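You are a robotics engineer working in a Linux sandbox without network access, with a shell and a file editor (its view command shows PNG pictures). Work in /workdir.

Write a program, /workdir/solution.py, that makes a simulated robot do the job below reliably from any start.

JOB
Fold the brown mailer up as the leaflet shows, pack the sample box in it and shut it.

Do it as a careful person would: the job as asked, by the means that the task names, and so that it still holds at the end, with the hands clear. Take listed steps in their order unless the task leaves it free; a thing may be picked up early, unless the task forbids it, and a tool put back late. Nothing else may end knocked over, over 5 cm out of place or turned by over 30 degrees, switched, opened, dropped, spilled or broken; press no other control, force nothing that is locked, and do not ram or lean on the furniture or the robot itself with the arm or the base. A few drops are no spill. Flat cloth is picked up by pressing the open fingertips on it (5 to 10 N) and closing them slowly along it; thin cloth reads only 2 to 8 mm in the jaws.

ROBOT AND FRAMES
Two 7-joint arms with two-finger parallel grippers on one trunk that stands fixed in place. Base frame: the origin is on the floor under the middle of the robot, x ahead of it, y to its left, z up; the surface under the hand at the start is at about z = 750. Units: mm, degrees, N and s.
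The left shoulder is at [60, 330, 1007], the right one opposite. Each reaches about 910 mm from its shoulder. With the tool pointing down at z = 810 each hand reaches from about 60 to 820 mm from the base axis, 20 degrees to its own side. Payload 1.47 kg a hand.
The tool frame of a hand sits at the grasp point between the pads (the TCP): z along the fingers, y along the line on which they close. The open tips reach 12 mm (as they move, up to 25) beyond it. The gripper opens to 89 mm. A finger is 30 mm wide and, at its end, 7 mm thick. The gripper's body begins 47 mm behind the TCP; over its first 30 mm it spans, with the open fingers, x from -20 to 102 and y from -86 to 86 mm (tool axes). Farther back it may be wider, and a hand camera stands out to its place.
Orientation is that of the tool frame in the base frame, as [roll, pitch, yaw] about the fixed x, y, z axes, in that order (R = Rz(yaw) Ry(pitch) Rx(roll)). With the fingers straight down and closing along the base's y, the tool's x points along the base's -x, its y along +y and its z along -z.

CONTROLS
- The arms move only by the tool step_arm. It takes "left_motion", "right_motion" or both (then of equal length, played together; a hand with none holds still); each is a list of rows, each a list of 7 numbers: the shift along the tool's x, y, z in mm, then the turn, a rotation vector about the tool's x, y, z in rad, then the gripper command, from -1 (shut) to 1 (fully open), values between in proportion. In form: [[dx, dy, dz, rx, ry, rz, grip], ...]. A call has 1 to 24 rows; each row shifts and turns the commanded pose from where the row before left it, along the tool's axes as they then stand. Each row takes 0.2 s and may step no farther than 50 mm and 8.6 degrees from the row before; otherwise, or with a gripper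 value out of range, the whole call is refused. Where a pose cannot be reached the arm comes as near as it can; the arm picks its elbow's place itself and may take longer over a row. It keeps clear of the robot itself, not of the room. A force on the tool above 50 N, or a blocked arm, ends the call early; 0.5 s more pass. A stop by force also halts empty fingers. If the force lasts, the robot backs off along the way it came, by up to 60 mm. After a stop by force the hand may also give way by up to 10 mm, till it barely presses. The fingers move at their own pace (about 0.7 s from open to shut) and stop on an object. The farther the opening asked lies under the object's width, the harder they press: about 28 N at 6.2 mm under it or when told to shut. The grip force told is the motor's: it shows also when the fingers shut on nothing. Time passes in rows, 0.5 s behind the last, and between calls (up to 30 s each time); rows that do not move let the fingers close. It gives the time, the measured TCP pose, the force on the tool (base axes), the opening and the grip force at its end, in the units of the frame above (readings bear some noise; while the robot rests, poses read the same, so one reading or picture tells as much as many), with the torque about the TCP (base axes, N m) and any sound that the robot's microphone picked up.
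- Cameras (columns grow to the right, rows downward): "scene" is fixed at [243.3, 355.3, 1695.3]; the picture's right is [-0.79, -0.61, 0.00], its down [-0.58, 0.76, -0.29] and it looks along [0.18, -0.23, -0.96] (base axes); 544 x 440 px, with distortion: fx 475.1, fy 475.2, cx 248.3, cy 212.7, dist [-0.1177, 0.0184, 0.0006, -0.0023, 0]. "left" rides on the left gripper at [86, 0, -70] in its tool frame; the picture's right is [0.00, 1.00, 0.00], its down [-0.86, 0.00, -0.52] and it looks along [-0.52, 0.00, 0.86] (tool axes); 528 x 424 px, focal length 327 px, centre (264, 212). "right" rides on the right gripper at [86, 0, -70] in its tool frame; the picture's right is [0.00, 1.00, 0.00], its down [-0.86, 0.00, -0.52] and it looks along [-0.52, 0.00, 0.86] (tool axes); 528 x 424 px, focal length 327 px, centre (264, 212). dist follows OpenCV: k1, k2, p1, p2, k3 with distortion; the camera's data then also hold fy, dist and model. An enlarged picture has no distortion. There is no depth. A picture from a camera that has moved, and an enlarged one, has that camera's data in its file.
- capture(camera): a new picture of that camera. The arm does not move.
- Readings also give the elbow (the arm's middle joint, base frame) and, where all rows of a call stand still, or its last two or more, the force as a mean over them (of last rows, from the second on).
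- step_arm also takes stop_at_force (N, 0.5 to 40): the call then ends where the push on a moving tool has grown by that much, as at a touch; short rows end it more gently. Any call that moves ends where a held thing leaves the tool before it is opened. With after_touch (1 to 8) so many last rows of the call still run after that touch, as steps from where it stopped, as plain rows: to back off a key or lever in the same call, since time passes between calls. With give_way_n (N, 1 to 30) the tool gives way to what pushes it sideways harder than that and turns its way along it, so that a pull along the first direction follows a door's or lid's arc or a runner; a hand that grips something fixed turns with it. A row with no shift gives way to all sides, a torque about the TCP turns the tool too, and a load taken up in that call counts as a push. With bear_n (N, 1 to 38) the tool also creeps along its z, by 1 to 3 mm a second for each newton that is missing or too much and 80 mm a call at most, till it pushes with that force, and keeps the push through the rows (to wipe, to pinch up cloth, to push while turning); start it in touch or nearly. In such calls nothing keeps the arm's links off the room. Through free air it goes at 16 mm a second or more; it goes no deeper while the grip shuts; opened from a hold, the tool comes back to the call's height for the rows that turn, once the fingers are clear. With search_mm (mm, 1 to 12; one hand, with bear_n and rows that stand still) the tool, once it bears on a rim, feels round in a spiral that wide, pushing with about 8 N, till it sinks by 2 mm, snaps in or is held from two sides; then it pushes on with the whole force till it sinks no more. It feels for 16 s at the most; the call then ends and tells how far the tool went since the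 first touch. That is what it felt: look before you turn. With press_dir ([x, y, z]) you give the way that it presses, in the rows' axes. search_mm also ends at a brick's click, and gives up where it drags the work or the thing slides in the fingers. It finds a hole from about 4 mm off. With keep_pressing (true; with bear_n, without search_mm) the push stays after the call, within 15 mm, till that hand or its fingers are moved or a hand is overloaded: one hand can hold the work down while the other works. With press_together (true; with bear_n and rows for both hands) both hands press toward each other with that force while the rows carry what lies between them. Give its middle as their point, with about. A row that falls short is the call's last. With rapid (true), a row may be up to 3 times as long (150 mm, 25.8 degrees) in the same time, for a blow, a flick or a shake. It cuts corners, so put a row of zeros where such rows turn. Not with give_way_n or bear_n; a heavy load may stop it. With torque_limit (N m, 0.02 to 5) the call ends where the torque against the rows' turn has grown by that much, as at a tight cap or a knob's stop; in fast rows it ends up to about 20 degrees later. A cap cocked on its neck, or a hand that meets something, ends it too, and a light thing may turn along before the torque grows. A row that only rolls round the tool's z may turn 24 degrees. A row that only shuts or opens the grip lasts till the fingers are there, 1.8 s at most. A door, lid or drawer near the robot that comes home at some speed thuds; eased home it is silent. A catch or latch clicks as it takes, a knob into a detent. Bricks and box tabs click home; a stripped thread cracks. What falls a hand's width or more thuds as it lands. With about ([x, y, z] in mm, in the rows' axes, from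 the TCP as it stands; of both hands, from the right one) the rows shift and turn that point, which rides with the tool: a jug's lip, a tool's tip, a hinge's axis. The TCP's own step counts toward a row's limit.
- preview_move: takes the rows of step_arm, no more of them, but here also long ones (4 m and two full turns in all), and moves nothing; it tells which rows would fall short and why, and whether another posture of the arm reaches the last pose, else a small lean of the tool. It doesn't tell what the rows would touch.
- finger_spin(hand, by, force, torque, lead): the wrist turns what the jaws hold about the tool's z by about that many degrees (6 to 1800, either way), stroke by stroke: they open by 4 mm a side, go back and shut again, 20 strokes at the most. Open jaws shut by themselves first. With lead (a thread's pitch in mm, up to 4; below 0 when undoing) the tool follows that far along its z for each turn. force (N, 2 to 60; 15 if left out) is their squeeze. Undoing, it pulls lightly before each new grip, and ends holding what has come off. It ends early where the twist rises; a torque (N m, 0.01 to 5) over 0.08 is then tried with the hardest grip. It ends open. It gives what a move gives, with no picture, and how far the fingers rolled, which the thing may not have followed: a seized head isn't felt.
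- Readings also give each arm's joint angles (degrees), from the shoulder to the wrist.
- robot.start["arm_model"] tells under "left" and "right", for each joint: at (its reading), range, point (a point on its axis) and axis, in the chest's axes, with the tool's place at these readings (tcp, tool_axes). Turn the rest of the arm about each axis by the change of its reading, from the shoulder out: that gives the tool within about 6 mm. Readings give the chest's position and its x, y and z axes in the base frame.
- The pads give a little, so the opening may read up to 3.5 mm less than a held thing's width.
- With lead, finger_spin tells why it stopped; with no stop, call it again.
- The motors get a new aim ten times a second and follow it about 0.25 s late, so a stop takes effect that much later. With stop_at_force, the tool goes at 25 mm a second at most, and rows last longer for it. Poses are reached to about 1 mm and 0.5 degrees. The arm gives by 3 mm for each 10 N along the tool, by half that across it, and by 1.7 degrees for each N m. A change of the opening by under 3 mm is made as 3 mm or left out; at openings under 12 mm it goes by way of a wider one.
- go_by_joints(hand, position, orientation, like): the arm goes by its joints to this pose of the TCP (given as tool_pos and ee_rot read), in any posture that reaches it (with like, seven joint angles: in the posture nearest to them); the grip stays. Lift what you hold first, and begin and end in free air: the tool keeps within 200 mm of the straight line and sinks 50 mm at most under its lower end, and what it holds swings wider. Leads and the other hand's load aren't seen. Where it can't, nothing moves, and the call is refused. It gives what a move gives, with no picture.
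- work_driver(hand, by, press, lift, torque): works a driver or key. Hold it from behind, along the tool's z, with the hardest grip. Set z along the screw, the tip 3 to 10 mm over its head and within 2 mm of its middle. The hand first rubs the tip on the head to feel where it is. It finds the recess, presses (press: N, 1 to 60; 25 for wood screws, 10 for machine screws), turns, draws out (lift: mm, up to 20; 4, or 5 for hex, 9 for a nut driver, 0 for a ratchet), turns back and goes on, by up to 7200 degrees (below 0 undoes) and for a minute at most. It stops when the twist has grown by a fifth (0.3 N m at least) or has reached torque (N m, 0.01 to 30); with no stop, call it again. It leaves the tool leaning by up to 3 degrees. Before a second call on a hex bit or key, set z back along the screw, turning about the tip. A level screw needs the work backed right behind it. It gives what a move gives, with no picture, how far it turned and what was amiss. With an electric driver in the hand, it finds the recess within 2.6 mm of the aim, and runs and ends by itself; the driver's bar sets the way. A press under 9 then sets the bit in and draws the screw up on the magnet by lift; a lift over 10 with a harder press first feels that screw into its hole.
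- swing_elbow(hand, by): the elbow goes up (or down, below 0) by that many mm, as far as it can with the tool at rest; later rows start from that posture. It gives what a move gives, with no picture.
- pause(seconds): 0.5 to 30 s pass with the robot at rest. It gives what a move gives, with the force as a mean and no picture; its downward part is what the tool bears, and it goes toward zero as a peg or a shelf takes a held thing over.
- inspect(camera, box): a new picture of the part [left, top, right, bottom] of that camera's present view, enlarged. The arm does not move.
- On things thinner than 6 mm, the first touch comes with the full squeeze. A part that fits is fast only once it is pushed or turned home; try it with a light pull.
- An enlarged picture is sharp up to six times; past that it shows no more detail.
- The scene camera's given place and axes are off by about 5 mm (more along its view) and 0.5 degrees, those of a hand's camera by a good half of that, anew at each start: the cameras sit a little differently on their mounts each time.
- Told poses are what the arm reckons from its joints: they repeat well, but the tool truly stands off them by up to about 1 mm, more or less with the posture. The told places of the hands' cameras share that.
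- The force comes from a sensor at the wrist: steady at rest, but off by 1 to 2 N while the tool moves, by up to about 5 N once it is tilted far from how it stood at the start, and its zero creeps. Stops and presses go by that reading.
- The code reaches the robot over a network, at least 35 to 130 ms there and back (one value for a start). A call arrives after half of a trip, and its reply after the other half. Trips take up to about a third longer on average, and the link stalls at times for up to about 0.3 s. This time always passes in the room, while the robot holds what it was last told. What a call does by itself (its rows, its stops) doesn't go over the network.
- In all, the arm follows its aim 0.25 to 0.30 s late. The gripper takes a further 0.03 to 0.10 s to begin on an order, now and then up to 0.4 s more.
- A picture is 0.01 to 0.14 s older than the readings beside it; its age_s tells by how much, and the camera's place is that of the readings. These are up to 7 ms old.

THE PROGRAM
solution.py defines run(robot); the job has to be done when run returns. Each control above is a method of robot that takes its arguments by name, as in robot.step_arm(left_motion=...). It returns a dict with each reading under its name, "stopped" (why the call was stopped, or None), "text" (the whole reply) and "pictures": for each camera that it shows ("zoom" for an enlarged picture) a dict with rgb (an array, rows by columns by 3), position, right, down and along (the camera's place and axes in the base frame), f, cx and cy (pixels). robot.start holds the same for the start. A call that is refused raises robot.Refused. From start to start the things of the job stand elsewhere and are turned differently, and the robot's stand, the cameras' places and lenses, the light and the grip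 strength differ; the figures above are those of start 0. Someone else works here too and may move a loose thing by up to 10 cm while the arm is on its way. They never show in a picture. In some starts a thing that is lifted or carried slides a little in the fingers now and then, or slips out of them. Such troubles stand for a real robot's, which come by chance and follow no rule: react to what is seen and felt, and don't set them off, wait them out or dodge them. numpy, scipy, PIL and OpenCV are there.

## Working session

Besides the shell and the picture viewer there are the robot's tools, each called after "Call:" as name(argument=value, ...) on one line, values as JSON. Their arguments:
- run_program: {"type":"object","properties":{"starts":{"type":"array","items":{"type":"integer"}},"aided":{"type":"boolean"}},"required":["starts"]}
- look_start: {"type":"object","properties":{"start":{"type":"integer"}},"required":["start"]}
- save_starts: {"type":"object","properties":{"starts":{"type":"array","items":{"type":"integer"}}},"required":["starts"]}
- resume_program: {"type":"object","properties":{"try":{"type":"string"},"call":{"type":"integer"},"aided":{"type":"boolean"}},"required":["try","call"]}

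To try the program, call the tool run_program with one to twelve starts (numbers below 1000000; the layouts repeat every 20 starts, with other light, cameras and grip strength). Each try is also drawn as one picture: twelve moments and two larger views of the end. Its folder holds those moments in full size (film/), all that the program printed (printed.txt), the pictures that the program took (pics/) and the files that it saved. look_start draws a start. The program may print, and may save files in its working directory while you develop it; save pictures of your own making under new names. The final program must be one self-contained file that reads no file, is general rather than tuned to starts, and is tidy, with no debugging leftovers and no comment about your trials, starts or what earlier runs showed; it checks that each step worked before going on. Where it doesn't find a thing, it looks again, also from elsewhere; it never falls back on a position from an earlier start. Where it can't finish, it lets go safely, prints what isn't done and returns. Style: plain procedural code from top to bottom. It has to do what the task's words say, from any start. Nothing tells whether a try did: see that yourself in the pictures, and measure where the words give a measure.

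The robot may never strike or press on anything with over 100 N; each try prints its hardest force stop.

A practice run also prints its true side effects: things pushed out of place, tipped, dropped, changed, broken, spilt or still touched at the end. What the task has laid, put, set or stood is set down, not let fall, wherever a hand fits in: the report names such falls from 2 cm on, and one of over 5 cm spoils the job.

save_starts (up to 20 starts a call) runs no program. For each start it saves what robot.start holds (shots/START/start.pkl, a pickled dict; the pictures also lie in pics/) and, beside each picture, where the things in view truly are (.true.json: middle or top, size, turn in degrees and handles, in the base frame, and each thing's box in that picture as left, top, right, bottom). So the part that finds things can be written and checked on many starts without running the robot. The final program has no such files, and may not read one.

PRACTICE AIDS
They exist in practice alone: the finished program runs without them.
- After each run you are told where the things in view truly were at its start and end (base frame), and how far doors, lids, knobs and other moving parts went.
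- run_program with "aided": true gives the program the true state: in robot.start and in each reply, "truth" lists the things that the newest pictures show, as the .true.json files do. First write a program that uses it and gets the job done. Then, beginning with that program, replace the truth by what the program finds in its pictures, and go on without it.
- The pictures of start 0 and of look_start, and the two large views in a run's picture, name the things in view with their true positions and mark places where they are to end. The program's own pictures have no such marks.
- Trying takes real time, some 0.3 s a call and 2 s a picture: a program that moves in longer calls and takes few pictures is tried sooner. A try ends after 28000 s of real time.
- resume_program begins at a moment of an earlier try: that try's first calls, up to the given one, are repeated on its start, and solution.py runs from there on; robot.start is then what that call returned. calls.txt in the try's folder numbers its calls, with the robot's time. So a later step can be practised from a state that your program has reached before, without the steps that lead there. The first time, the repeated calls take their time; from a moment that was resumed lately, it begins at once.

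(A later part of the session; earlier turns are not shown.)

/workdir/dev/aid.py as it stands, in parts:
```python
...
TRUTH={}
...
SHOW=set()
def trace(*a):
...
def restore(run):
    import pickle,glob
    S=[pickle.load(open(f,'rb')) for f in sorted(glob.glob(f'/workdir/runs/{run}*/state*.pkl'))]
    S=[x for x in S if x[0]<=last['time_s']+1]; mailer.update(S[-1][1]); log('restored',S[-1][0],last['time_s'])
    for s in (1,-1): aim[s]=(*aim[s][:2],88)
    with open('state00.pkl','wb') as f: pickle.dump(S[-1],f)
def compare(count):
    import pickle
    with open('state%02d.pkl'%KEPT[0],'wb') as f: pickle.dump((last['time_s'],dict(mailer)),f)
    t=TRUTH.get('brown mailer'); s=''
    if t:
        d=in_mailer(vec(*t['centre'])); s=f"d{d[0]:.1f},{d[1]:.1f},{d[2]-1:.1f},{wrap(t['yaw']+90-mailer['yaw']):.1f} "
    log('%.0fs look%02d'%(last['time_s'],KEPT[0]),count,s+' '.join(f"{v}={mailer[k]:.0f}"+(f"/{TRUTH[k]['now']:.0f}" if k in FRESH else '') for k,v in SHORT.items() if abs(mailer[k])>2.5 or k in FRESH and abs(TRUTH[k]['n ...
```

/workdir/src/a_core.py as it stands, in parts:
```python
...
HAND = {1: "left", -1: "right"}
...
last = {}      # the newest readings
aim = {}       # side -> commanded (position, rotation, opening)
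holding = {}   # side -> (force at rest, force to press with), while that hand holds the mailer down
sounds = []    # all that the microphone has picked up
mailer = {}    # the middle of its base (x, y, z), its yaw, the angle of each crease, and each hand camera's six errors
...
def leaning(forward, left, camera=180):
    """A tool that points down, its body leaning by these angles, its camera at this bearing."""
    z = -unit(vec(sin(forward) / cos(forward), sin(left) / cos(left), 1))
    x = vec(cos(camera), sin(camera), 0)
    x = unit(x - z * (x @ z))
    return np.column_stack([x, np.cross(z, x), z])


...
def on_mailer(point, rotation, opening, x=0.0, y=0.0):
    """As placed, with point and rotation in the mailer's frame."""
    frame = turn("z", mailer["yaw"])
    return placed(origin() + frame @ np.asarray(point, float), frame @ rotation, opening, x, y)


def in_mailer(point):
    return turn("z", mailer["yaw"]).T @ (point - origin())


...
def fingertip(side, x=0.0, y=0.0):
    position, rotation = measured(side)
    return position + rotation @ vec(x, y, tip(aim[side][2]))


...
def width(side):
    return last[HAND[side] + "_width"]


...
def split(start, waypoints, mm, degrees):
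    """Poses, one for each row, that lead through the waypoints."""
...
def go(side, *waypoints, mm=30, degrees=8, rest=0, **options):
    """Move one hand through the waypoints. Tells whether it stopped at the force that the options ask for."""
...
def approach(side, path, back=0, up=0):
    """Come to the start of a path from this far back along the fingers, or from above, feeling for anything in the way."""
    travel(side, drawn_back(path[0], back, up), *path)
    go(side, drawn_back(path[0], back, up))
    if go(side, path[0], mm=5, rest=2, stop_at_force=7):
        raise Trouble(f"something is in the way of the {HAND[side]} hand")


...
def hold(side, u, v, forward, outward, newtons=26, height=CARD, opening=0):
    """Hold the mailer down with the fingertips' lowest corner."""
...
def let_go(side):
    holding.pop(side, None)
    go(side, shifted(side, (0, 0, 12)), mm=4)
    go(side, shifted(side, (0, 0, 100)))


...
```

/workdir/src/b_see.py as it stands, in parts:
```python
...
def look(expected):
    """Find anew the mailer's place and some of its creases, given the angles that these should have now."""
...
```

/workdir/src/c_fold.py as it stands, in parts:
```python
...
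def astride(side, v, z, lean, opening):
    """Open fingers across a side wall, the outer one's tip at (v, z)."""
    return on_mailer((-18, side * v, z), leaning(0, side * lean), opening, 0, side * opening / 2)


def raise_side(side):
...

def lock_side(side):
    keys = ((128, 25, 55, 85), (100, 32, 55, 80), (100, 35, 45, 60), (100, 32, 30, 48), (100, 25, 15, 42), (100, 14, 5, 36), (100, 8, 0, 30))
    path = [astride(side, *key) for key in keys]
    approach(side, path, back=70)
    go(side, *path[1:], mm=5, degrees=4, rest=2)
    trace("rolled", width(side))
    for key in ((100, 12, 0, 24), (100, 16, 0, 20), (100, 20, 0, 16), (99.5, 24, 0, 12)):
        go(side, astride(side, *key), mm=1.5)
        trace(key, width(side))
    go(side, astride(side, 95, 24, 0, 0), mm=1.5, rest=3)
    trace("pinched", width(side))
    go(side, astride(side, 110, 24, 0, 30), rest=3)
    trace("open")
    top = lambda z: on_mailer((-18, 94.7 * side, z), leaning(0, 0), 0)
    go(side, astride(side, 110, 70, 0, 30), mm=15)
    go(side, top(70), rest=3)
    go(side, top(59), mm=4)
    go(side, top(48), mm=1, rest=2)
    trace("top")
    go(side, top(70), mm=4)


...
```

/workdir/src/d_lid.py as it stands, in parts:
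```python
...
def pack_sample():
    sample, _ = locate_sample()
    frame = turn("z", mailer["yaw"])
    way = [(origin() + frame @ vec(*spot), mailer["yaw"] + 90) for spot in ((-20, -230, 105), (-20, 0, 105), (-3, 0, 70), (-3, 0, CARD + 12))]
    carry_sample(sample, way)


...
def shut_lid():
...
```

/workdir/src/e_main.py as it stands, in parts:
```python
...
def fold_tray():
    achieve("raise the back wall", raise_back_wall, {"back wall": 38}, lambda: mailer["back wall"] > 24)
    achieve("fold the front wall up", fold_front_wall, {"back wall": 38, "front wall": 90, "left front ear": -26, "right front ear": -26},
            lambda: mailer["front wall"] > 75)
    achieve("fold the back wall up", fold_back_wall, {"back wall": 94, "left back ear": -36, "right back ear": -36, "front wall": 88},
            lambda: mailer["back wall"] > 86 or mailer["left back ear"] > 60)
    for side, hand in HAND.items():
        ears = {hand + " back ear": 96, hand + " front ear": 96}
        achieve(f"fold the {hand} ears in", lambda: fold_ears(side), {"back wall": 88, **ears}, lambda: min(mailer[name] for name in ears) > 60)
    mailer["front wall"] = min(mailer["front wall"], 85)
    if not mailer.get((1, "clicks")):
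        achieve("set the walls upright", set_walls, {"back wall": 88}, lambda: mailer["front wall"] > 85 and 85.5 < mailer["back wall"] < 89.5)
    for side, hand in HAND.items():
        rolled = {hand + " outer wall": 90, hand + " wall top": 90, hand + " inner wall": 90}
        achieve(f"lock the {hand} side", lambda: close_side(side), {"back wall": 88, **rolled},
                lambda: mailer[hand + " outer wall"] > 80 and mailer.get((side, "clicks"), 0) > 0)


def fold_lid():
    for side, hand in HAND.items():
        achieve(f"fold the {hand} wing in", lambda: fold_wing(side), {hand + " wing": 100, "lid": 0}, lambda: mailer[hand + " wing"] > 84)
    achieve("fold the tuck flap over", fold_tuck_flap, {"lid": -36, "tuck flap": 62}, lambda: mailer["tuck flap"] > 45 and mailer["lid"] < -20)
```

```bash
cd /workdir; dev/at 053; dev/mk <<'E'
restore('053'); SHOW.update('F B lO lW lI'.split())
for cam,v in ((180,94.7),(-90,94.7)):
    top=lambda z: on_mailer((-18,v,z),leaning(0,0,cam),0)
    approach(1,[top(62)],up=30)
    for z in (59,58,57,56,54,52,50,48):
        go(1,top(z),mm=1,rest=2)
        trace(cam,z,in_mailer(fingertip(1)),TRUTH['left wall top']['now'])
    go(1,top(70),mm=4); trace('off')
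E
```

```text
/workdir/runs/053_start10 00:173 01:203 02:240 03:277 04:309 05:380 06:416 07:454
```

Call:
resume_program(try="053_start10", call=380, aided=true)

```text
start 10: the program ran to its end; ended at 863 s after 26 calls; force stops 0; side effects: none; picture: runs/054_start10/film.png
truly, at the start (base frame, mm): brown mailer middle [356.0, 41.0, 751.0], turned -87.0 degrees; sample box middle [395.0, -272.0, 763.0], turned -69.0 degrees; brown mailer inside top [360.0, 41.0, 753.0], turned -87.0 degrees; brown mailer left back ear middle [431.0, 165.0, 751.0], turned to 0.0 degrees (shut 90.0, open 0.0); brown mailer left lid wing middle [515.0, 156.0, 751.0], turned to 0.0 degrees (shut 90.0, open 0.0); brown mailer left outer wall middle [349.0, 166.0, 751.0], turned to -0.0 degrees (shut 90.0, open 0.0); brown mailer left wall top middle [347.0, 196.0, 751.0], turned to 0.0 degrees (shut 90.0, open 0.0); brown mailer left inner wall middle [346.0, 225.0, 751.0], turned to 0.0 degrees (shut 90.0, open 0.0); brown mailer back wall middle [439.0, 45.0, 751.0], turned to -0.0 degrees (shut 90.0, open 0.0); brown mailer lid middle [520.0, 50.0, 751.0], turned to -0.0 degrees (shut 90.0, open 0.0); brown mailer left front ear middle [267.0, 156.0, 751.0], turned to -0.0 degrees (shut 90.0, open 0.0); brown mailer tuck flap middle [597.0, 54.0, 751.0], turned to -0.0 degrees (shut 90.0, open 0.0); brown mailer front wall middle [273.0, 36.0, 751.0], turned to 0.0 degrees (shut 90.0, open 0.0); brown mailer right inner wall middle [366.0, -143.0, 751.0], turned to 0.0 degrees (shut 90.0, open 0.0); brown mailer right wall top middle [364.0, -114.0, 751.0], turned to 0.0 degrees (shut 90.0, open 0.0); brown mailer right back ear middle [444.0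, -74.0, 751.0], turned to 0.0 degrees (shut 90.0, open 0.0)
truly, at the end (base frame, mm): brown mailer middle [423.0, -2.0, 751.0], turned -89.0 degrees; sample box middle [376.0, -404.0, 763.0], turned -90.0 degrees; brown mailer inside top [427.0, -2.0, 753.0], turned -89.0 degrees; brown mailer left wall top middle [421.0, 93.0, 806.0], turned to 70.0 degrees (shut 90.0, open 0.0); brown mailer left inner wall middle [421.0, 89.0, 781.0], turned to 107.6 degrees (shut 90.0, open 0.0); brown mailer left front ear middle [389.0, 92.0, 777.0], turned to 89.5 degrees (shut 90.0, open 0.0); brown mailer left outer wall middle [421.0, 96.0, 778.0], turned to 89.7 degrees (shut 90.0, open 0.0); brown mailer left lid wing middle [480.0, 105.0, 861.0], turned to 0.1 degrees (shut 90.0, open 0.0); brown mailer left back ear middle [453.0, 93.0, 777.0], turned to 89.5 degrees (shut 90.0, open 0.0); brown mailer front wall middle [366.0, -3.0, 778.0], turned to 90.0 degrees (shut 90.0, open 0.0); brown mailer lid middle [482.0, -1.0, 859.0], turned to 0.4 degrees (shut 90.0, open 0.0); brown mailer back wall middle [480.0, -1.0, 778.0], turned to 88.1 degrees (shut 90.0, open 0.0); brown mailer tuck flap middle [484.0, -1.0, 937.0], turned to 0.9 degrees (shut 90.0, open 0.0); brown mailer right front ear middle [393.0, -95.0, 777.0], turned to 97.7 degrees (shut 90.0, open 0.0); brown mailer right back ear middle [457.0, -95.0, 777.0], turned to 94.2 degrees (shut 90.0, open 0.0); brown mailer right lid wing middle [484.0, -107.0, 861.0], turned to 0.1 degrees (shut 90.0, open 0.0)
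truly, parts that move: brown mailer left back ear turns from 90 (shut) to 0 (open) degrees: 0 at the start, -61.7 to 158.9 on the way, 89.5 at the end; brown mailer left lid wing turns from 90 (shut) to 0 (open) degrees: 0 at the start, 0 to 0.5 on the way, 0.1 at the end; brown mailer left outer wall turns from 90 (shut) to 0 (open) degrees: -0 at the start, -0 to 90.7 on the way, 89.7 at the end; brown mailer left wall top turns from 90 (shut) to 0 (open) degrees: 0 at the start, -0.8 to 98.8 on the way, 70 at the end; brown mailer left inner wall turns from 90 (shut) to 0 (open) degrees: 0 at the start, 0 to 110.6 on the way, 107.6 at the end; brown mailer back wall turns from 90 (shut) to 0 (open) degrees: -0 at the start, -0 to 157 on the way, 88.1 at the end; brown mailer lid turns from 90 (shut) to 0 (open) degrees: -0 at the start, -4.3 to 7.5 on the way, 0.4 at the end; brown mailer left front ear turns from 90 (shut) to 0 (open) degrees: -0 at the start, -25.6 to 165.2 on the way, 89.5 at the end
```

```bash
cd /workdir; dev/l 190
```

```text
runs/054_start10
restored 819.3 819.3
831s 180 59 [-18.   94.9  58.9] 69.6 d1,-0,-1,-0|F=90 B=88 lO=90 lW=70 lI=109|L-1.0,-0.6,-0.8 R1.1,0.1,-0.5
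832s 180 58 [-18.   95.1  57.9] 69.6 d1,-0,-1,-0|F=90 B=88 lO=90 lW=70 lI=109|L-1.0,-0.7,-0.8 R1.1,0.1,-0.5
833s 180 57 [-17.8  94.9  57.7] 69.7 d1,-0,-1,-0|F=90 B=88 lO=90 lW=70 lI=109|L-1.1,-0.7,1.0 R1.1,0.1,-0.5
835s 180 56 [-17.9  95.   57.7] 69.7 d1,-0,-1,-0|F=90 B=88 lO=90 lW=70 lI=109|L-0.6,-1.0,1.4 R1.1,0.1,-0.5
836s 180 54 [-17.8  94.8  57.4] 69.8 d1,-0,-1,-0|F=90 B=88 lO=90 lW=70 lI=108|L-2.7,0.6,6.5 R1.1,0.0,-0.5
837s 180 52 [-17.7  94.4  57.3] 69.8 d1,-0,-1,-0|F=90 B=88 lO=90 lW=70 lI=108|L-4.5,2.1,11.4 R1.1,0.1,-0.5
839s 180 50 [-17.7  93.9  57.2] 69.2 d1,-0,-1,-0|F=90 B=88 lO=90 lW=69 lI=109|L-4.6,2.0,14.8 R1.1,0.0,-0.5
840s 180 48 [-17.6  93.8  57.1] 69.2 d2,-0,-1,-0|F=90 B=88 lO=90 lW=69 lI=109|L-6.2,3.8,19.6 R1.1,0.0,-0.5
842s off d2,-0,-1,-0|F=90 B=88 lO=90 lW=70 lI=108|L-1.0,-0.5,-0.9 R1.2,0.1,-0.5
852s -90 59 [-18.3  94.4  59. ] 69.8 d2,-0,-1,-0|F=90 B=88 lO=90 lW=70 lI=108|L-1.0,-0.7,-0.8 R1.0,0.1,-0.5
853s -90 58 [-18.2  94.6  58.1] 69.8 d2,-0,-1,-0|F=90 B=88 lO=90 lW=70 lI=108|L-0.9,-0.6,-0.8 R1.0,0.1,-0.6
854s -90 57 [-18.1  94.5  58. ] 69.8 d2,-0,-1,-0|F=90 B=88 lO=90 lW=70 lI=108|L-1.1,-0.4,1.2 R1.0,0.2,-0.6
856s -90 56 [-18.1  94.5  57.8] 69.9 d2,-0,-1,-0|F=90 B=88 lO=90 lW=70 lI=108|L-1.8,0.2,4.0 R1.0,0.2,-0.6
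857s -90 54 [-18.1  94.4  57.7] 70.0 d2,-0,-1,-0|F=90 B=88 lO=90 lW=70 lI=108|L-2.9,1.0,6.7 R1.0,0.2,-0.6
858s -90 52 [-18.   94.2  57.6] 69.9 d2,-0,-1,-0|F=90 B=88 lO=90 lW=70 lI=108|L-4.6,2.2,11.4 R1.0,0.2,-0.6
860s -90 50 [-18.1  93.8  57.3] 69.3 d2,-0,-1,-0|F=90 B=88 lO=90 lW=69 lI=108|L-5.8,1.5,15.3 R1.0,0.2,-0.5
861s -90 48 [-18.   93.7  57.2] 69.3 d2,-0,-1,-0|F=90 B=88 lO=90 lW=69 lI=108|L-7.6,2.7,20.0 R1.0,0.2,-0.5
863s off d2,-0,-1,-0|F=90 B=88 lO=90 lW=70 lI=108|L-1.0,-0.6,-0.9 R1.0,0.1,-0.5
```

```bash
cd /workdir; dev/mk <<'E'
restore('053'); SHOW.update('F B lO lW lI'.split())
side=1
approach(1,[astride(1,110,24,0,30)],up=60)
go(1,astride(1,99.5,24,0,12),mm=1.5,rest=2); trace('near',width(1))
go(1,astride(1,95,24,0,0),mm=1.5,rest=3); trace('pinched',width(1))
for z in (23,22,21,20,18,16,14):
    go(1,astride(1,95,z,0,0),mm=1,rest=2)
    trace(z,in_mailer(fingertip(1)),TRUTH['left wall top']['now'])
go(1,astride(1,110,22,0,30),rest=3); trace('open')
E
```

```text
(no output)
```

Call:
resume_program(try="053_start10", call=380, aided=true)

```text
start 10: the program ran to its end; ended at 843 s after 14 calls; force stops 0; side effects: none; picture: runs/055_start10/film.png
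truly, at the start (base frame, mm): brown mailer middle [356.0, 41.0, 751.0], turned -87.0 degrees; sample box middle [395.0, -272.0, 763.0], turned -69.0 degrees; brown mailer inside top [360.0, 41.0, 753.0], turned -87.0 degrees; brown mailer left back ear middle [431.0, 165.0, 751.0], turned to 0.0 degrees (shut 90.0, open 0.0); brown mailer left lid wing middle [515.0, 156.0, 751.0], turned to 0.0 degrees (shut 90.0, open 0.0); brown mailer left outer wall middle [349.0, 166.0, 751.0], turned to -0.0 degrees (shut 90.0, open 0.0); brown mailer left wall top middle [347.0, 196.0, 751.0], turned to 0.0 degrees (shut 90.0, open 0.0); brown mailer left inner wall middle [346.0, 225.0, 751.0], turned to 0.0 degrees (shut 90.0, open 0.0); brown mailer back wall middle [439.0, 45.0, 751.0], turned to -0.0 degrees (shut 90.0, open 0.0); brown mailer lid middle [520.0, 50.0, 751.0], turned to -0.0 degrees (shut 90.0, open 0.0); brown mailer left front ear middle [267.0, 156.0, 751.0], turned to -0.0 degrees (shut 90.0, open 0.0); brown mailer tuck flap middle [597.0, 54.0, 751.0], turned to -0.0 degrees (shut 90.0, open 0.0); brown mailer front wall middle [273.0, 36.0, 751.0], turned to 0.0 degrees (shut 90.0, open 0.0); brown mailer right inner wall middle [366.0, -143.0, 751.0], turned to 0.0 degrees (shut 90.0, open 0.0); brown mailer right wall top middle [364.0, -114.0, 751.0], turned to 0.0 degrees (shut 90.0, open 0.0); brown mailer right back ear middle [444.0, -74.0, 751.0], turned to 0.0 degrees (shut 90.0, open 0.0)
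truly, at the end (base frame, mm): brown mailer middle [422.0, -3.0, 751.0], turned -89.0 degrees; sample box middle [376.0, -404.0, 763.0], turned -90.0 degrees; brown mailer inside top [426.0, -3.0, 753.0], turned -89.0 degrees; brown mailer left wall top middle [421.0, 92.0, 805.0], turned to 76.1 degrees (shut 90.0, open 0.0); brown mailer left inner wall middle [421.0, 89.0, 780.0], turned to 102.9 degrees (shut 90.0, open 0.0); brown mailer left outer wall middle [421.0, 96.0, 778.0], turned to 89.6 degrees (shut 90.0, open 0.0); brown mailer left lid wing middle [480.0, 105.0, 861.0], turned to 0.1 degrees (shut 90.0, open 0.0); brown mailer front wall middle [366.0, -4.0, 778.0], turned to 90.0 degrees (shut 90.0, open 0.0); brown mailer back wall middle [480.0, -2.0, 778.0], turned to 88.1 degrees (shut 90.0, open 0.0); brown mailer lid middle [482.0, -2.0, 859.0], turned to 0.4 degrees (shut 90.0, open 0.0); brown mailer tuck flap middle [484.0, -2.0, 937.0], turned to 0.9 degrees (shut 90.0, open 0.0); brown mailer right front ear middle [392.0, -95.0, 777.0], turned to 97.7 degrees (shut 90.0, open 0.0); brown mailer right back ear middle [457.0, -95.0, 777.0], turned to 94.2 degrees (shut 90.0, open 0.0); brown mailer right outer wall middle [425.0, -128.0, 752.0], turned to 0.1 degrees (shut 90.0, open 0.0); brown mailer right lid wing middle [484.0, -108.0, 861.0], turned to 0.1 degrees (shut 90.0, open 0.0); brown mailer right wall top middle [425.0, -158.0, 752.0], turned to -0.5 degrees (shut 90.0, open 0.0)
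truly, parts that move: brown mailer left back ear turns from 90 (shut) to 0 (open) degrees: 0 at the start, 0 to 0 on the way, 0 at the end; brown mailer left lid wing turns from 90 (shut) to 0 (open) degrees: 0 at the start, 0 to 0.1 on the way, 0.1 at the end; brown mailer left outer wall turns from 90 (shut) to 0 (open) degrees: -0 at the start, -0 to 90.3 on the way, 89.6 at the end; brown mailer left wall top turns from 90 (shut) to 0 (open) degrees: 0 at the start, 0 to 76.1 on the way, 76.1 at the end; brown mailer left inner wall turns from 90 (shut) to 0 (open) degrees: 0 at the start, 0 to 109.7 on the way, 102.9 at the end; brown mailer back wall turns from 90 (shut) to 0 (open) degrees: -0 at the start, -0 to 88.2 on the way, 88.1 at the end; brown mailer lid turns from 90 (shut) to 0 (open) degrees: -0 at the start, -0 to 0.4 on the way, 0.4 at the end; brown mailer left front ear turns from 90 (shut) to 0 (open) degrees: -0 at the start, -0 to -0 on the way, -0 at the end
```

```bash
cd /workdir; dev/l 190
```

```text
runs/055_start10
restored 819.3 819.3
831s near 11.9 d1,-0,-1,-0|F=90 B=88 lO=90 lW=70 lI=109|L-0.9,-0.6,-0.8 R1.1,0.3,-0.7
832s pinched 9.2 d1,-0,0,-0|F=90 B=88 lO=90 lW=70 lI=110|L-1.2,-0.8,-0.7 R1.1,0.3,-0.7
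834s 23 [-17.3  95.2  23.9] 70.4 d1,-0,0,-0|F=90 B=88 lO=90 lW=70 lI=110|L-1.5,-0.4,1.7 R1.1,0.3,-0.7
835s 22 [-17.2  94.4  23.9] 70.5 d1,-0,-1,-0|F=90 B=88 lO=90 lW=70 lI=110|L-2.2,-0.2,4.5 R1.1,0.3,-0.7
836s 21 [-17.2  94.2  23.9] 70.5 d1,-1,0,-0|F=90 B=88 lO=90 lW=70 lI=110|L-1.6,-0.5,6.2 R1.0,0.3,-0.7
837s 20 [-17.1  94.1  23.9] 70.5 d1,-1,-1,-0|F=90 B=88 lO=90 lW=70 lI=110|L-2.6,0.5,8.7 R1.1,0.3,-0.7
839s 18 [-17.1  94.1  23.9] 70.6 d1,-1,-1,-0|F=90 B=88 lO=90 lW=71 lI=110|L-4.4,1.9,13.7 R1.1,0.3,-0.7
840s 16 [-17.1  93.9  23.8] 70.7 d1,-1,-1,-0|F=90 B=88 lO=90 lW=71 lI=109|L-6.2,3.0,18.4 R1.1,0.3,-0.7
842s 14 [-16.8  94.   23.8] 71.5 d1,-1,-1,-0|F=90 B=88 lO=90 lW=72 lI=109|L-8.1,4.3,23.2 R1.1,0.3,-0.7
843s open d1,-1,-1,-0|F=90 B=88 lO=90 lW=76 lI=103|L-0.9,-0.5,-0.8 R1.1,0.1,-0.5
```

```bash
cd /workdir; dev/mk <<'E'
restore('053'); SHOW.update('F B lO lW lI'.split())
side=1
approach(1,[astride(1,110,24,0,30)],up=60)
go(1,astride(1,99.5,24,0,12),mm=1.5,rest=2); trace('near',width(1))
for z in (18,12,8):
    go(1,astride(1,99.5,z,0,12),mm=2,rest=2)
    trace(z,in_mailer(fingertip(1)),TRUTH['left wall top']['now'])
go(1,astride(1,95,8,0,0),mm=1.5,rest=3); trace('pinched',width(1))
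go(1,astride(1,95,4,0,0),mm=1,rest=2); trace('down',width(1))
go(1,astride(1,110,7,0,30),rest=3); trace('open')
top = lambda z: on_mailer((-18, 94.7 * side, z), leaning(0, 0), 0)
go(side, astride(side, 110, 70, 0, 30), mm=15)
go(side, top(70), rest=3)
go(side, top(59), mm=4)
for z in (56,54,52,50,48):
    go(side, top(z), mm=1, rest=2); trace(z)
E
```

```text
(no output)
```

Call:
resume_program(try="053_start10", call=380, aided=true)

```text
start 10: the program ran to its end; ended at 853 s after 19 calls; force stops 0; side effects: pk mailer left roll is still touched; picture: runs/056_start10/film.png
truly, at the start (base frame, mm): brown mailer middle [356.0, 41.0, 751.0], turned -87.0 degrees; sample box middle [395.0, -272.0, 763.0], turned -69.0 degrees; brown mailer inside top [360.0, 41.0, 753.0], turned -87.0 degrees; brown mailer left back ear middle [431.0, 165.0, 751.0], turned to 0.0 degrees (shut 90.0, open 0.0); brown mailer left lid wing middle [515.0, 156.0, 751.0], turned to 0.0 degrees (shut 90.0, open 0.0); brown mailer left outer wall middle [349.0, 166.0, 751.0], turned to -0.0 degrees (shut 90.0, open 0.0); brown mailer left wall top middle [347.0, 196.0, 751.0], turned to 0.0 degrees (shut 90.0, open 0.0); brown mailer left inner wall middle [346.0, 225.0, 751.0], turned to 0.0 degrees (shut 90.0, open 0.0); brown mailer back wall middle [439.0, 45.0, 751.0], turned to -0.0 degrees (shut 90.0, open 0.0); brown mailer lid middle [520.0, 50.0, 751.0], turned to -0.0 degrees (shut 90.0, open 0.0); brown mailer left front ear middle [267.0, 156.0, 751.0], turned to -0.0 degrees (shut 90.0, open 0.0); brown mailer tuck flap middle [597.0, 54.0, 751.0], turned to -0.0 degrees (shut 90.0, open 0.0); brown mailer front wall middle [273.0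, 36.0, 751.0], turned to 0.0 degrees (shut 90.0, open 0.0); brown mailer right inner wall middle [366.0, -143.0, 751.0], turned to 0.0 degrees (shut 90.0, open 0.0); brown mailer right wall top middle [364.0, -114.0, 751.0], turned to 0.0 degrees (shut 90.0, open 0.0); brown mailer right back ear middle [444.0, -74.0, 751.0], turned to 0.0 degrees (shut 90.0, open 0.0)
truly, at the end (base frame, mm): brown mailer middle [422.0, -2.0, 751.0], turned -89.0 degrees; sample box middle [376.0, -404.0, 763.0], turned -90.0 degrees; brown mailer inside top [426.0, -2.0, 753.0], turned -89.0 degrees; brown mailer left wall top middle [421.0, 92.0, 805.0], turned to 85.6 degrees (shut 90.0, open 0.0); brown mailer left inner wall middle [421.0, 89.0, 779.0], turned to 94.8 degrees (shut 90.0, open 0.0); brown mailer left outer wall middle [421.0, 96.0, 778.0], turned to 90.5 degrees (shut 90.0, open 0.0); brown mailer left lid wing middle [480.0, 105.0, 861.0], turned to 0.1 degrees (shut 90.0, open 0.0); brown mailer front wall middle [366.0, -3.0, 778.0], turned to 90.0 degrees (shut 90.0, open 0.0); brown mailer lid middle [482.0, -1.0, 859.0], turned to 0.4 degrees (shut 90.0, open 0.0); brown mailer back wall middle [480.0, -1.0, 778.0], turned to 88.2 degrees (shut 90.0, open 0.0); brown mailer tuck flap middle [484.0, -1.0, 937.0], turned to 0.9 degrees (shut 90.0, open 0.0); brown mailer right front ear middle [392.0, -94.0, 777.0], turned to 97.7 degrees (shut 90.0, open 0.0); brown mailer right back ear middle [457.0, -95.0, 777.0], turned to 94.2 degrees (shut 90.0, open 0.0); brown mailer right lid wing middle [484.0, -107.0, 861.0], turned to 0.1 degrees (shut 90.0, open 0.0); brown mailer right outer wall middle [425.0, -127.0, 752.0], turned to 0.1 degrees (shut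 90.0, open 0.0); brown mailer right wall top middle [425.0, -157.0, 752.0], turned to -0.5 degrees (shut 90.0, open 0.0)
truly, parts that move: brown mailer left back ear turns from 90 (shut) to 0 (open) degrees: 0 at the start, 0 to 0 on the way, 0 at the end; brown mailer left lid wing turns from 90 (shut) to 0 (open) degrees: 0 at the start, 0 to 0.1 on the way, 0.1 at the end; brown mailer left outer wall turns from 90 (shut) to 0 (open) degrees: -0 at the start, -0 to 90.5 on the way, 90.5 at the end; brown mailer left wall top turns from 90 (shut) to 0 (open) degrees: 0 at the start, 0 to 85.6 on the way, 85.6 at the end; brown mailer left inner wall turns from 90 (shut) to 0 (open) degrees: 0 at the start, 0 to 109.7 on the way, 94.8 at the end; brown mailer back wall turns from 90 (shut) to 0 (open) degrees: -0 at the start, -0 to 88.2 on the way, 88.2 at the end; brown mailer lid turns from 90 (shut) to 0 (open) degrees: -0 at the start, -0 to 0.4 on the way, 0.4 at the end; brown mailer left front ear turns from 90 (shut) to 0 (open) degrees: -0 at the start, -0 to -0 on the way, -0 at the end
```

```bash
cd /workdir; dev/l 190
```

```text
runs/056_start10
restored 819.3 819.3
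831s near 11.9 d1,-0,-1,-0|F=90 B=88 lO=90 lW=70 lI=109|L-1.0,-0.6,-0.8 R1.1,0.3,-0.7
833s 18 [-18.2  93.8  18.2] 69.6 d1,-0,-1,-0|F=90 B=88 lO=90 lW=70 lI=109|L-0.9,-0.6,-1.0 R1.1,0.3,-0.7
835s 12 [-18.   93.5  11.8] 69.6 d1,-0,-1,-0|F=90 B=88 lO=90 lW=70 lI=109|L-1.0,-0.6,-0.7 R1.1,0.3,-0.7
836s 8 [-18.   93.5   8.3] 69.6 d1,-0,-1,-0|F=90 B=88 lO=90 lW=70 lI=109|L-0.9,-0.6,-0.9 R1.1,0.3,-0.7
838s pinched 9.2 d1,-0,0,-0|F=90 B=88 lO=90 lW=70 lI=110|L-1.6,-1.0,1.8 R1.1,0.3,-0.6
840s down 9.2 d1,-0,-1,-0|F=90 B=88 lO=90 lW=71 lI=109|L-3.9,1.2,9.7 R1.1,0.3,-0.7
841s open d1,-0,-1,-0|F=90 B=88 lO=90 lW=75 lI=104|L-0.9,-0.5,-0.8 R1.0,0.3,-0.6
847s 56 d1,-0,-1,-0|F=90 B=88 lO=90 lW=80 lI=99|L-1.1,-0.5,0.9 R1.0,0.3,-0.6
   ~ heard: click, click
849s 54 d1,-0,-1,-0|F=90 B=88 lO=90 lW=80 lI=99|L-2.8,-0.0,5.6 R1.0,0.3,-0.6
850s 52 d1,-0,-1,-0|F=90 B=88 lO=90 lW=80 lI=99|L-4.1,-0.3,8.1 R1.0,0.3,-0.6
852s 50 d1,-0,-1,-0|F=90 B=88 lO=90 lW=81 lI=98|L-5.0,0.7,12.1 R1.0,0.3,-0.6
853s 48 d1,-0,-1,-0|F=90 B=88 lO=90 lW=86 lI=95|L-6.5,1.7,16.1 R1.0,0.3,-0.6
```

```bash
cd /workdir
python - <<'E'
p='src/c_fold.py'; s=open(p).read()
a=s.index('def lock_side'); 
s=s[:a]+'''def roll_side(side):
    """Turn the inner wall down over the ears, lifting it at the end so that its tabs pass over the base."""
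    keys = ((128, 25, 55, 85), (100, 32, 55, 80), (100, 35, 45, 60), (100, 32, 30, 48), (100, 25, 15, 42), (100, 14, 5, 36), (100, 8, 0, 30))
    path = [astride(side, *key) for key in keys]
    approach(side, path, back=70)
    go(side, *path[1:], mm=5, degrees=4, rest=2)
    trace("rolled", width(side))
    go(side, astride(side, 100, 12, 0, 24), astride(side, 99.5, 24, 0, 12), mm=1.5)


def press_tabs(side):
    """Pinch the double wall and bear down on it, which starts the tabs into their slots; then press them home."""
    go(side, astride(side, 95, 24, 0, 0), mm=1.5, rest=3)
    trace("pinched", width(side))
    go(side, astride(side, 95, 18, 0, 0), mm=1, rest=2)
    go(side, astride(side, 110, 18, 0, 30), rest=3)
    trace("open")
    top = lambda z: on_mailer((-18, 94.7 * side, z), leaning(0, 0), 0)
    go(side, astride(side, 110, 70, 0, 30), mm=15)
    go(side, top(70), rest=3)
    go(side, top(59), mm=4)
    go(side, top(47), mm=1, rest=2)
    trace("top")
    go(side, top(70), mm=4)


def close_side(side):
    """Raise a side, roll it over the ears and lock it, till the tabs are heard to click."""
    heard = sounds.count("click")
    if mailer[HAND[side] + " outer wall"] < 80:
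        raise_side(side)
    else:
        hold(-side, -32, -15 * side, -3, 20)
    roll_side(side)
    press_tabs(side)
    if sounds.count("click") > heard:
        locked.add(side)
    let_go(-side)
'''
open(p,'w').write(s)
p='src/a_core.py'; s=open(p).read()
s=s.replace("sounds = [] ","locked = set() # the sides whose tabs have clicked home\nsounds = [] ")
open(p,'w').write(s)
p='src/e_main.py'; s=open(p).read()
s=s.replace('if not mailer.get((1, "clicks")):','if mailer["left outer wall"] < 45:').replace('mailer.get((side, "clicks"), 0) > 0','side in locked')
open(p,'w').write(s)
s=open('dev/aid.py').read()
s=s.replace("    for s in (1,-1): aim[s]=(*aim[s][:2],88)\n","    for s in (1,-1): aim[s]=(*aim[s][:2],88)\n    locked.update(S[-1][2] if len(S[-1])>2 else ())\n").replace("pickle.dump((last['time_s'],dict(mailer)),f)","pickle.dump((last['time_s'],dict(mailer),set(locked)),f)")
open('dev/aid.py','w').write(s)
E
sed -i 's/grep -v "^   ~\\|/grep -v "^   ~ [^h]\\|/' dev/ll
dev/mk <<'E'
restore('053')
fold_tray()
fold_lid()
pack_sample()
look({})
shut_lid()
look({"lid":90,"tuck flap":90})
E
```

```text
(no output)
```

Call:
resume_program(try="053_start10", call=309, aided=true)

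```text
start 10: the program ran to its end; ended at 1367 s after 318 calls; force stops 0; side effects: none; picture: runs/057_start10/film.png
truly, at the start (base frame, mm): brown mailer middle [356.0, 41.0, 751.0], turned -87.0 degrees; sample box middle [395.0, -272.0, 763.0], turned -69.0 degrees; brown mailer inside top [360.0, 41.0, 753.0], turned -87.0 degrees; brown mailer left back ear middle [431.0, 165.0, 751.0], turned to 0.0 degrees (shut 90.0, open 0.0); brown mailer left lid wing middle [515.0, 156.0, 751.0], turned to 0.0 degrees (shut 90.0, open 0.0); brown mailer left outer wall middle [349.0, 166.0, 751.0], turned to -0.0 degrees (shut 90.0, open 0.0); brown mailer left wall top middle [347.0, 196.0, 751.0], turned to 0.0 degrees (shut 90.0, open 0.0); brown mailer left inner wall middle [346.0, 225.0, 751.0], turned to 0.0 degrees (shut 90.0, open 0.0); brown mailer back wall middle [439.0, 45.0, 751.0], turned to -0.0 degrees (shut 90.0, open 0.0); brown mailer lid middle [520.0, 50.0, 751.0], turned to -0.0 degrees (shut 90.0, open 0.0); brown mailer left front ear middle [267.0, 156.0, 751.0], turned to -0.0 degrees (shut 90.0, open 0.0); brown mailer tuck flap middle [597.0, 54.0, 751.0], turned to -0.0 degrees (shut 90.0, open 0.0); brown mailer front wall middle [273.0, 36.0, 751.0], turned to 0.0 degrees (shut 90.0, open 0.0); brown mailer right inner wall middle [366.0, -143.0, 751.0], turned to 0.0 degrees (shut 90.0, open 0.0); brown mailer right wall top middle [364.0, -114.0, 751.0], turned to 0.0 degrees (shut 90.0, open 0.0); brown mailer right back ear middle [444.0, -74.0, 751.0], turned to 0.0 degrees (shut 90.0, open 0.0)
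truly, at the end (base frame, mm): brown mailer left wall top middle [422.0, 92.0, 805.0], turned to 88.1 degrees (shut 90.0, open 0.0); brown mailer right wall top middle [427.0, -98.0, 805.0], turned to 88.2 degrees (shut 90.0, open 0.0); brown mailer left outer wall middle [422.0, 95.0, 778.0], turned to 89.5 degrees (shut 90.0, open 0.0); brown mailer left lid wing middle [422.0, 82.0, 783.0], turned to 95.5 degrees (shut 90.0, open 0.0); brown mailer right lid wing middle [427.0, -89.0, 783.0], turned to 94.9 degrees (shut 90.0, open 0.0); brown mailer right outer wall middle [427.0, -102.0, 778.0], turned to 89.5 degrees (shut 90.0, open 0.0); brown mailer left inner wall middle [422.0, 88.0, 779.0], turned to 91.1 degrees (shut 90.0, open 0.0); brown mailer right inner wall middle [427.0, -95.0, 779.0], turned to 91.1 degrees (shut 90.0, open 0.0); brown mailer lid middle [425.0, -3.0, 802.0], turned to 91.3 degrees (shut 90.0, open 0.0); brown mailer front wall middle [368.0, -5.0, 778.0], turned to 89.3 degrees (shut 90.0, open 0.0); brown mailer tuck flap middle [371.0, -5.0, 777.0], turned to 88.2 degrees (shut 90.0, open 0.0); brown mailer back wall middle [480.0, -2.0, 778.0], turned to 91.1 degrees (shut 90.0, open 0.0)
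truly, parts that move: brown mailer left back ear turns from 90 (shut) to 0 (open) degrees: 0 at the start, -61.7 to 158.9 on the way, 89.5 at the end; brown mailer left lid wing turns from 90 (shut) to 0 (open) degrees: 0 at the start, 0 to 160.2 on the way, 95.5 at the end; brown mailer left outer wall turns from 90 (shut) to 0 (open) degrees: -0 at the start, -0 to 90.6 on the way, 89.5 at the end; brown mailer left wall top turns from 90 (shut) to 0 (open) degrees: 0 at the start, -0.8 to 98.7 on the way, 88.1 at the end; brown mailer left inner wall turns from 90 (shut) to 0 (open) degrees: 0 at the start, 0 to 110.5 on the way, 91.1 at the end; brown mailer back wall turns from 90 (shut) to 0 (open) degrees: -0 at the start, -0 to 157 on the way, 91.1 at the end; brown mailer lid turns from 90 (shut) to 0 (open) degrees: -0 at the start, -63.1 to 91.3 on the way, 91.3 at the end; brown mailer left front ear turns from 90 (shut) to 0 (open) degrees: -0 at the start, -25.6 to 165.2 on the way, 89.8 at the end
```

```bash
cd /workdir; dev/ll 200 "blank 0\|squeeze\|left the tool" | sed 's/ lFE=[0-9/]* lBE=[0-9/]*//; s/ rFE=[0-9/]* rBE=[0-9/]*//'
```

```text
== runs/057_start10
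restored 667.1 667.1
667s STEP set the walls upright d1,0,0,-0|T=1|L0.1,-1.8,0.4 R1.0,0.4,-0.5
694s nudge d1,0,0,-0|F=91 B=88|L-1.1,-0.2,24.7 R-1.0,-0.6,0.3
705s nudge d1,0,0,-0|F=90 B=88 T=1|L-1.1,-0.3,24.6 R-0.8,-1.0,0.7
720s look01 454 d1.5,0.7,-0.5,-0.3 F=90 B=87
720s STEP lock the left side d2,1,-1,-0|T=1|L0.1,-1.6,0.1 R0.9,0.3,-0.7
751s push -0.0 0.4 [0.8 7.7 1.2] d2,1,-1,-0|F=90 B=88|L-0.0,7.4,0.6 R-0.1,0.2,23.4
754s under [0.8 6.4 0.3] d2,1,-1,-0|F=90 B=88 lO=2 lW=2 lI=2|L-0.1,6.1,-0.4 R-0.1,0.1,23.5
770s prefold d2,1,-1,-0|F=90 B=88 lO=91 lW=94 lI=10|L0.4,-1.3,1.7 R-0.1,-0.1,23.5
798s raised d2,1,-1,-0|F=90 B=88 lO=52 lW=56 lI=2|L-0.4,-1.7,-0.4 R-1.2,-1.7,24.1
822s rolled 28.9 d2,1,-1,-0|F=90 B=88 lO=90 lW=98 lI=57|L-0.5,0.8,-1.2 R-1.7,-2.4,26.5
832s pinched 9.2 d2,1,-1,-0|F=90 B=87 lO=90 lW=70 lI=110|L-1.8,1.7,-7.9 R-1.6,-2.8,26.7
837s open d2,1,-1,-0|F=90 B=87 lO=90 lW=76 lI=103|L-1.0,-0.6,-0.8 R-1.4,-2.5,26.5
   ~ heard: click, click
845s top d2,1,-1,-0|F=90 B=88 lO=90 lW=89 lI=91|L-4.7,3.4,17.8 R-0.8,-2.2,26.1
861s look02 464 d1.2,0.2,-0.5,-0.2 F=90 B=88 lO=90/90 lW=91/88 lI=90/91
861s STEP lock the right side d1,0,-1,-0|lO=90 lW=88 lI=91|L-0.0,-1.9,-0.2 R1.1,0.3,-0.6
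893s push 0.1 -1.0 [-0.3 -4.5  1.1] d1,0,-1,-0|F=90 B=88 lO=90 lW=88 lI=91|L-1.9,0.2,26.1 R-0.3,-4.8,1.3
896s under [ 0.6 -5.1  0. ] d1,0,-1,-0|F=90 B=88 lO=90 lW=88 lI=91 rO=2 rW=2 rI=1|L-2.0,0.3,26.1 R0.6,-5.5,0.3
912s prefold d2,0,-1,-0|F=90 B=88 lO=90 lW=88 lI=91 rO=91 rW=94 rI=10|L-1.7,0.0,26.1 R1.1,-0.3,1.9
940s raised d2,-1,-1,-0|F=90 B=88 lO=90 lW=88 lI=91 rW=56 rI=2|L-0.7,-1.8,21.5
957s rolled 30.0 d2,0,-1,-0|F=90 B=88 lO=90 lW=88 lI=91 rO=90 rW=99 rI=55|L-0.7,-1.8,21.6 R0.1,0.3,2.1
967s pinched 9.2 d2,0,-1,-0|F=90 B=88 lO=90 lW=88 lI=91 rO=90 rW=69 rI=111|L-0.8,-1.4,21.9 R1.3,-0.1,-3.8
971s open d2,0,-1,-0|F=90 B=88 lO=90 lW=88 lI=91 rO=90 rW=76 rI=103|L-0.7,-1.4,21.8
   ~ heard: click, click
979s top d2,0,-1,-0|F=90 B=89 lO=90 lW=88 lI=91 rO=90 rW=90 rI=91|L-0.1,-1.5,21.3 R-4.4,-5.4,20.7
995s look03 445 d1.7,0.4,-0.5,-0.2 F=90 B=89 lO=90/90 lW=91/88 lI=90/91 rO=90/90 rW=91/88 rI=90/91
995s STEP fold the left wing in d2,0,-1,-0|lO=90 lW=88 lI=91 rO=90 rW=88 rI=91 rFE=90|L0.3,-1.8,-0.3 R0.9,0.1,-0.7
1029s wing in d2,0,-1,-0|F=90 B=88 Lid=-5 lO=90 lW=88 lI=91 lBE=90 lG=160 rO=90 rW=88 rI=91 rFE=90|L-1.7,-1.0,-1.4 R0.3,0.8,23.6
1075s look04 456 d1.6,-0.1,-0.5,-0.1 F=90 B=89 lO=90/90 lW=91/88 lI=90/91 lG=97/96 rO=90/90 rW=91/88 rI=90/91
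1075s STEP fold the right wing in d2,-0,-1,-0|Lid=-2 lO=90 lW=88 lI=91 lG=96 rO=90 rW=88 rI=91 rFE=90|L0.3,-1.5,-0.3 R0.8,0.1,-0.7
1108s wing in d2,-0,-1,-0|F=90 B=89 Lid=-5 lO=90 lW=88 lI=91 rO=90 rW=88 rI=91 rG=159|L-1.3,0.7,24.2 R-1.6,-1.1,0.5
1154s look05 472 d1.2,0.3,-0.5,-0.3 F=90 B=89 lO=90/90 lW=91/88 lI=90/91 lG=97/96 rO=90/90 rW=91/88 rI=90/91 rG=96/95
1154s STEP fold the tuck flap over d1,0,-1,-0|Lid=-2 lO=90 lW=88 lI=91 lG=96 rO=90 rW=88 rI=91 rFE=90 rG=95|L0.7,-1.4,-0.3 R1.1,0.2,-0.8
1179s pinched 2.7 d1,0,0,-0|F=91 B=89 Lid=-1 lO=90 lW=88 lI=91 lG=96 rW=88 rFE=90 rG=95|L-0.6,0.3,21.1 R0.4,-0.6,0.6
1216s look06 482 d1.2,0.4,-0.5,0.5 F=90 B=89 Lid=-35/-36 T=63/62 lO=90/90 lW=91/88 lI=90/91 lG=97/96 rO=90/90 rW=91/88 rI=90/91 rG=96/95
1222s samples [(232.0, array([ 376., -408.]), 90.0)] d1,0,-1,0|Lid=-36 T=62 lO=90 lW=88 lI=91 lG=96 rO=90 rW=88 rI=91 rFE=90 rG=95|
1228s samples [(228.0, array([ 376., -406.]), 90.0)] d1,0,-1,0|Lid=-36 T=62 lO=90 lW=88 lI=91 lG=96 rO=90 rW=88 rI=91 rFE=90 rG=95|
1246s carried 51.3 d1,0,-1,0|F=90 B=90 Lid=-36 lO=90 lW=88 lI=91 rO=90 rW=88 rI=91 rFE=90 rG=95|L0.5,-0.5,-0.7
1254s set down [419.6  -3.  760.9] d1,0,-1,0|F=90 B=90 Lid=-36 lO=90 lW=88 lI=91 rO=90 rW=88 rI=91 rFE=90 rG=95|L0.5,-0.4,-0.6
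1266s look07 467 d1.3,0.2,-0.5,0.5 F=90 B=89 Lid=-35/-36 T=63/62 lO=90/90 lW=91/88 lI=90/91 lG=97/96 rO=90/90 rW=91/88 rI=90/91 rG=96/95
1280s held d1,0,-1,0|F=90 B=90 Lid=-36 T=62 lO=90 lW=88 lI=91 lG=96 rW=88 rI=91 rFE=90|L-1.0,0.7,12.1 R0.8,0.1,-0.5
1290s close 79.9 d1,0,-1,0|F=90 B=90 Lid=-36 T=62 lO=90 lW=88 lI=91 lG=96 rW=88 rI=91 rG=95|L0.8,-1.0,11.8
1292s close 79.9 d1,0,-1,0|F=90 B=90 Lid=-36 T=62 lO=90 lW=88 lI=91 lG=96 rW=88 rI=91 rG=95|L0.8,-1.1,11.8
1294s close 79.9 d1,0,-1,0|F=90 B=91 Lid=-19 T=62 lO=90 lW=88 lI=91 lG=96 rW=88 rI=91 rG=95|L0.9,-1.1,11.7 R0.7,-0.7,0.4
1296s close 79.9 d1,0,-1,0|F=90 B=91 Lid=-3 T=62 lO=90 lW=88 lI=91 lG=96 rW=88 rI=91 rG=95|L0.8,-1.0,11.8 R0.9,-0.8,0.6
1299s close 79.9 d1,0,-1,-1|F=90 B=91 Lid=17 T=62 lO=90 lW=88 lI=91 lG=96 rW=88 rI=91 rG=95|L0.9,-1.0,11.8 R1.3,-0.5,0.3
1301s close 80.5 d1,0,-1,-1|F=90 B=91 Lid=35 T=62 lO=90 lW=88 lI=91 lG=96 rW=88 rFE=90 rG=95|L0.9,-1.1,11.8 R2.0,-0.8,0.4
1302s close 80.5 d1,0,-1,-1|F=90 B=91 Lid=51 T=62 lO=90 lW=88 lI=91 lG=96 rW=88 rFE=90 rG=95|L0.9,-1.2,11.7 R1.5,0.7,1.7
1304s close 44.3 d1,0,-1,-1|F=90 B=91 Lid=51 T=62 lO=90 lW=88 lI=91 lG=96 rW=88 rFE=90 rG=95|L0.8,-1.1,11.8 R0.5,0.1,1.8
1306s close 41.6 d1,0,-1,-1|F=90 B=91 Lid=52 T=76 lO=90 lW=88 lI=91 lG=96 rW=88 rFE=90 rG=95|L0.8,-0.8,11.7 R-0.6,-1.6,2.5
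1308s close 36.7 d1,0,-1,-1|F=90 B=91 Lid=53 T=93 lO=90 lW=88 lI=91 lG=96 rW=88 rFE=90 rG=95|L0.9,-1.2,11.6 R-2.4,-2.6,3.3
1314s close 30.5 d1,0,-1,-1|F=90 Lid=54 T=107 lO=90 lW=88 lI=91 lG=96 rW=88 rI=91 rFE=90 rG=95|L0.7,-0.3,13.6 R-3.2,-2.3,3.6
1316s close 30.0 d1,0,-1,-1|F=90 Lid=63 T=112 lO=90 lW=88 lI=91 lG=96 rW=88 rI=91 rFE=90 rG=95|L0.8,-0.4,13.7 R-4.3,-2.7,4.0
1317s close 30.8 d1,0,-1,-1|F=90 Lid=70 T=111 lO=90 lW=88 lI=91 lG=96 rW=88 rI=91 rFE=90 rG=95|L0.8,-0.5,13.7 R-3.0,-2.3,3.1
1319s close 46.7 d1,0,-1,-1|F=89 Lid=70 T=101 lO=90 lW=88 lI=91 lG=96 rW=88 rI=91 rFE=90 rG=95|L0.8,-0.4,13.7 R-0.3,-2.9,4.1
1321s close 52.4 d1,0,-1,-1|F=89 Lid=78 T=99 lO=90 lW=88 lI=91 lG=96 rW=88 rI=91 rFE=90 rG=95|L0.8,-0.5,13.8 R0.8,-0.6,3.2
1325s 85 d1,0,-1,-1|F=89 Lid=83 T=96 lO=90 lW=88 lI=91 lFE=90 lG=96 rO=90 rW=88 rI=91 rFE=90 rG=95|L1.3,-1.6,-0.4 R-0.0,-1.1,3.0
1327s 88 d1,0,-1,-1|F=89 Lid=86 T=93 lO=90 lW=88 lI=91 lFE=90 lG=96 rO=90 rW=88 rI=91 rFE=90 rG=95|L1.3,-1.5,-0.4 R-0.6,-0.7,2.6
1328s 90 d1,0,-1,-1|F=89 Lid=88 T=91 lO=90 lW=88 lI=91 lFE=90 lG=96 rO=90 rW=88 rI=91 rFE=90 rG=95|L1.3,-1.5,-0.4 R-0.4,-0.8,2.9
1329s 92 d1,0,-1,-1|F=89 Lid=90 T=89 lO=90 lW=88 lI=91 lFE=90 lG=96 rO=90 rW=88 rI=91 rFE=90 rG=95|L1.3,-1.5,-0.4 R-0.1,-0.6,2.4
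1331s 94 d1,0,-1,-1|F=89 Lid=91 T=88 lO=90 lW=88 lI=91 lFE=90 lG=96 rO=90 rW=88 rI=91 rFE=90 rG=95|L1.2,-1.5,-0.4 R-1.0,-1.4,4.9
1354s off d1,0,-1,-1|F=89 Lid=91 T=88 lO=90 lW=88 lI=91 lFE=90 lG=96 rO=90 rW=88 rI=91 rFE=90 rG=95|L1.1,-1.4,-0.3 R-0.2,-0.7,0.6
1367s look08 392 d1.4,0.3,-0.5,-0.5 F=90/89 B=89 Lid=123/91 T=90/88 lO=90/90 lW=91/88 lI=90/91 lG=97/96 rO=90/90 rW=91/88 rI=90/91 rG=96/95
```

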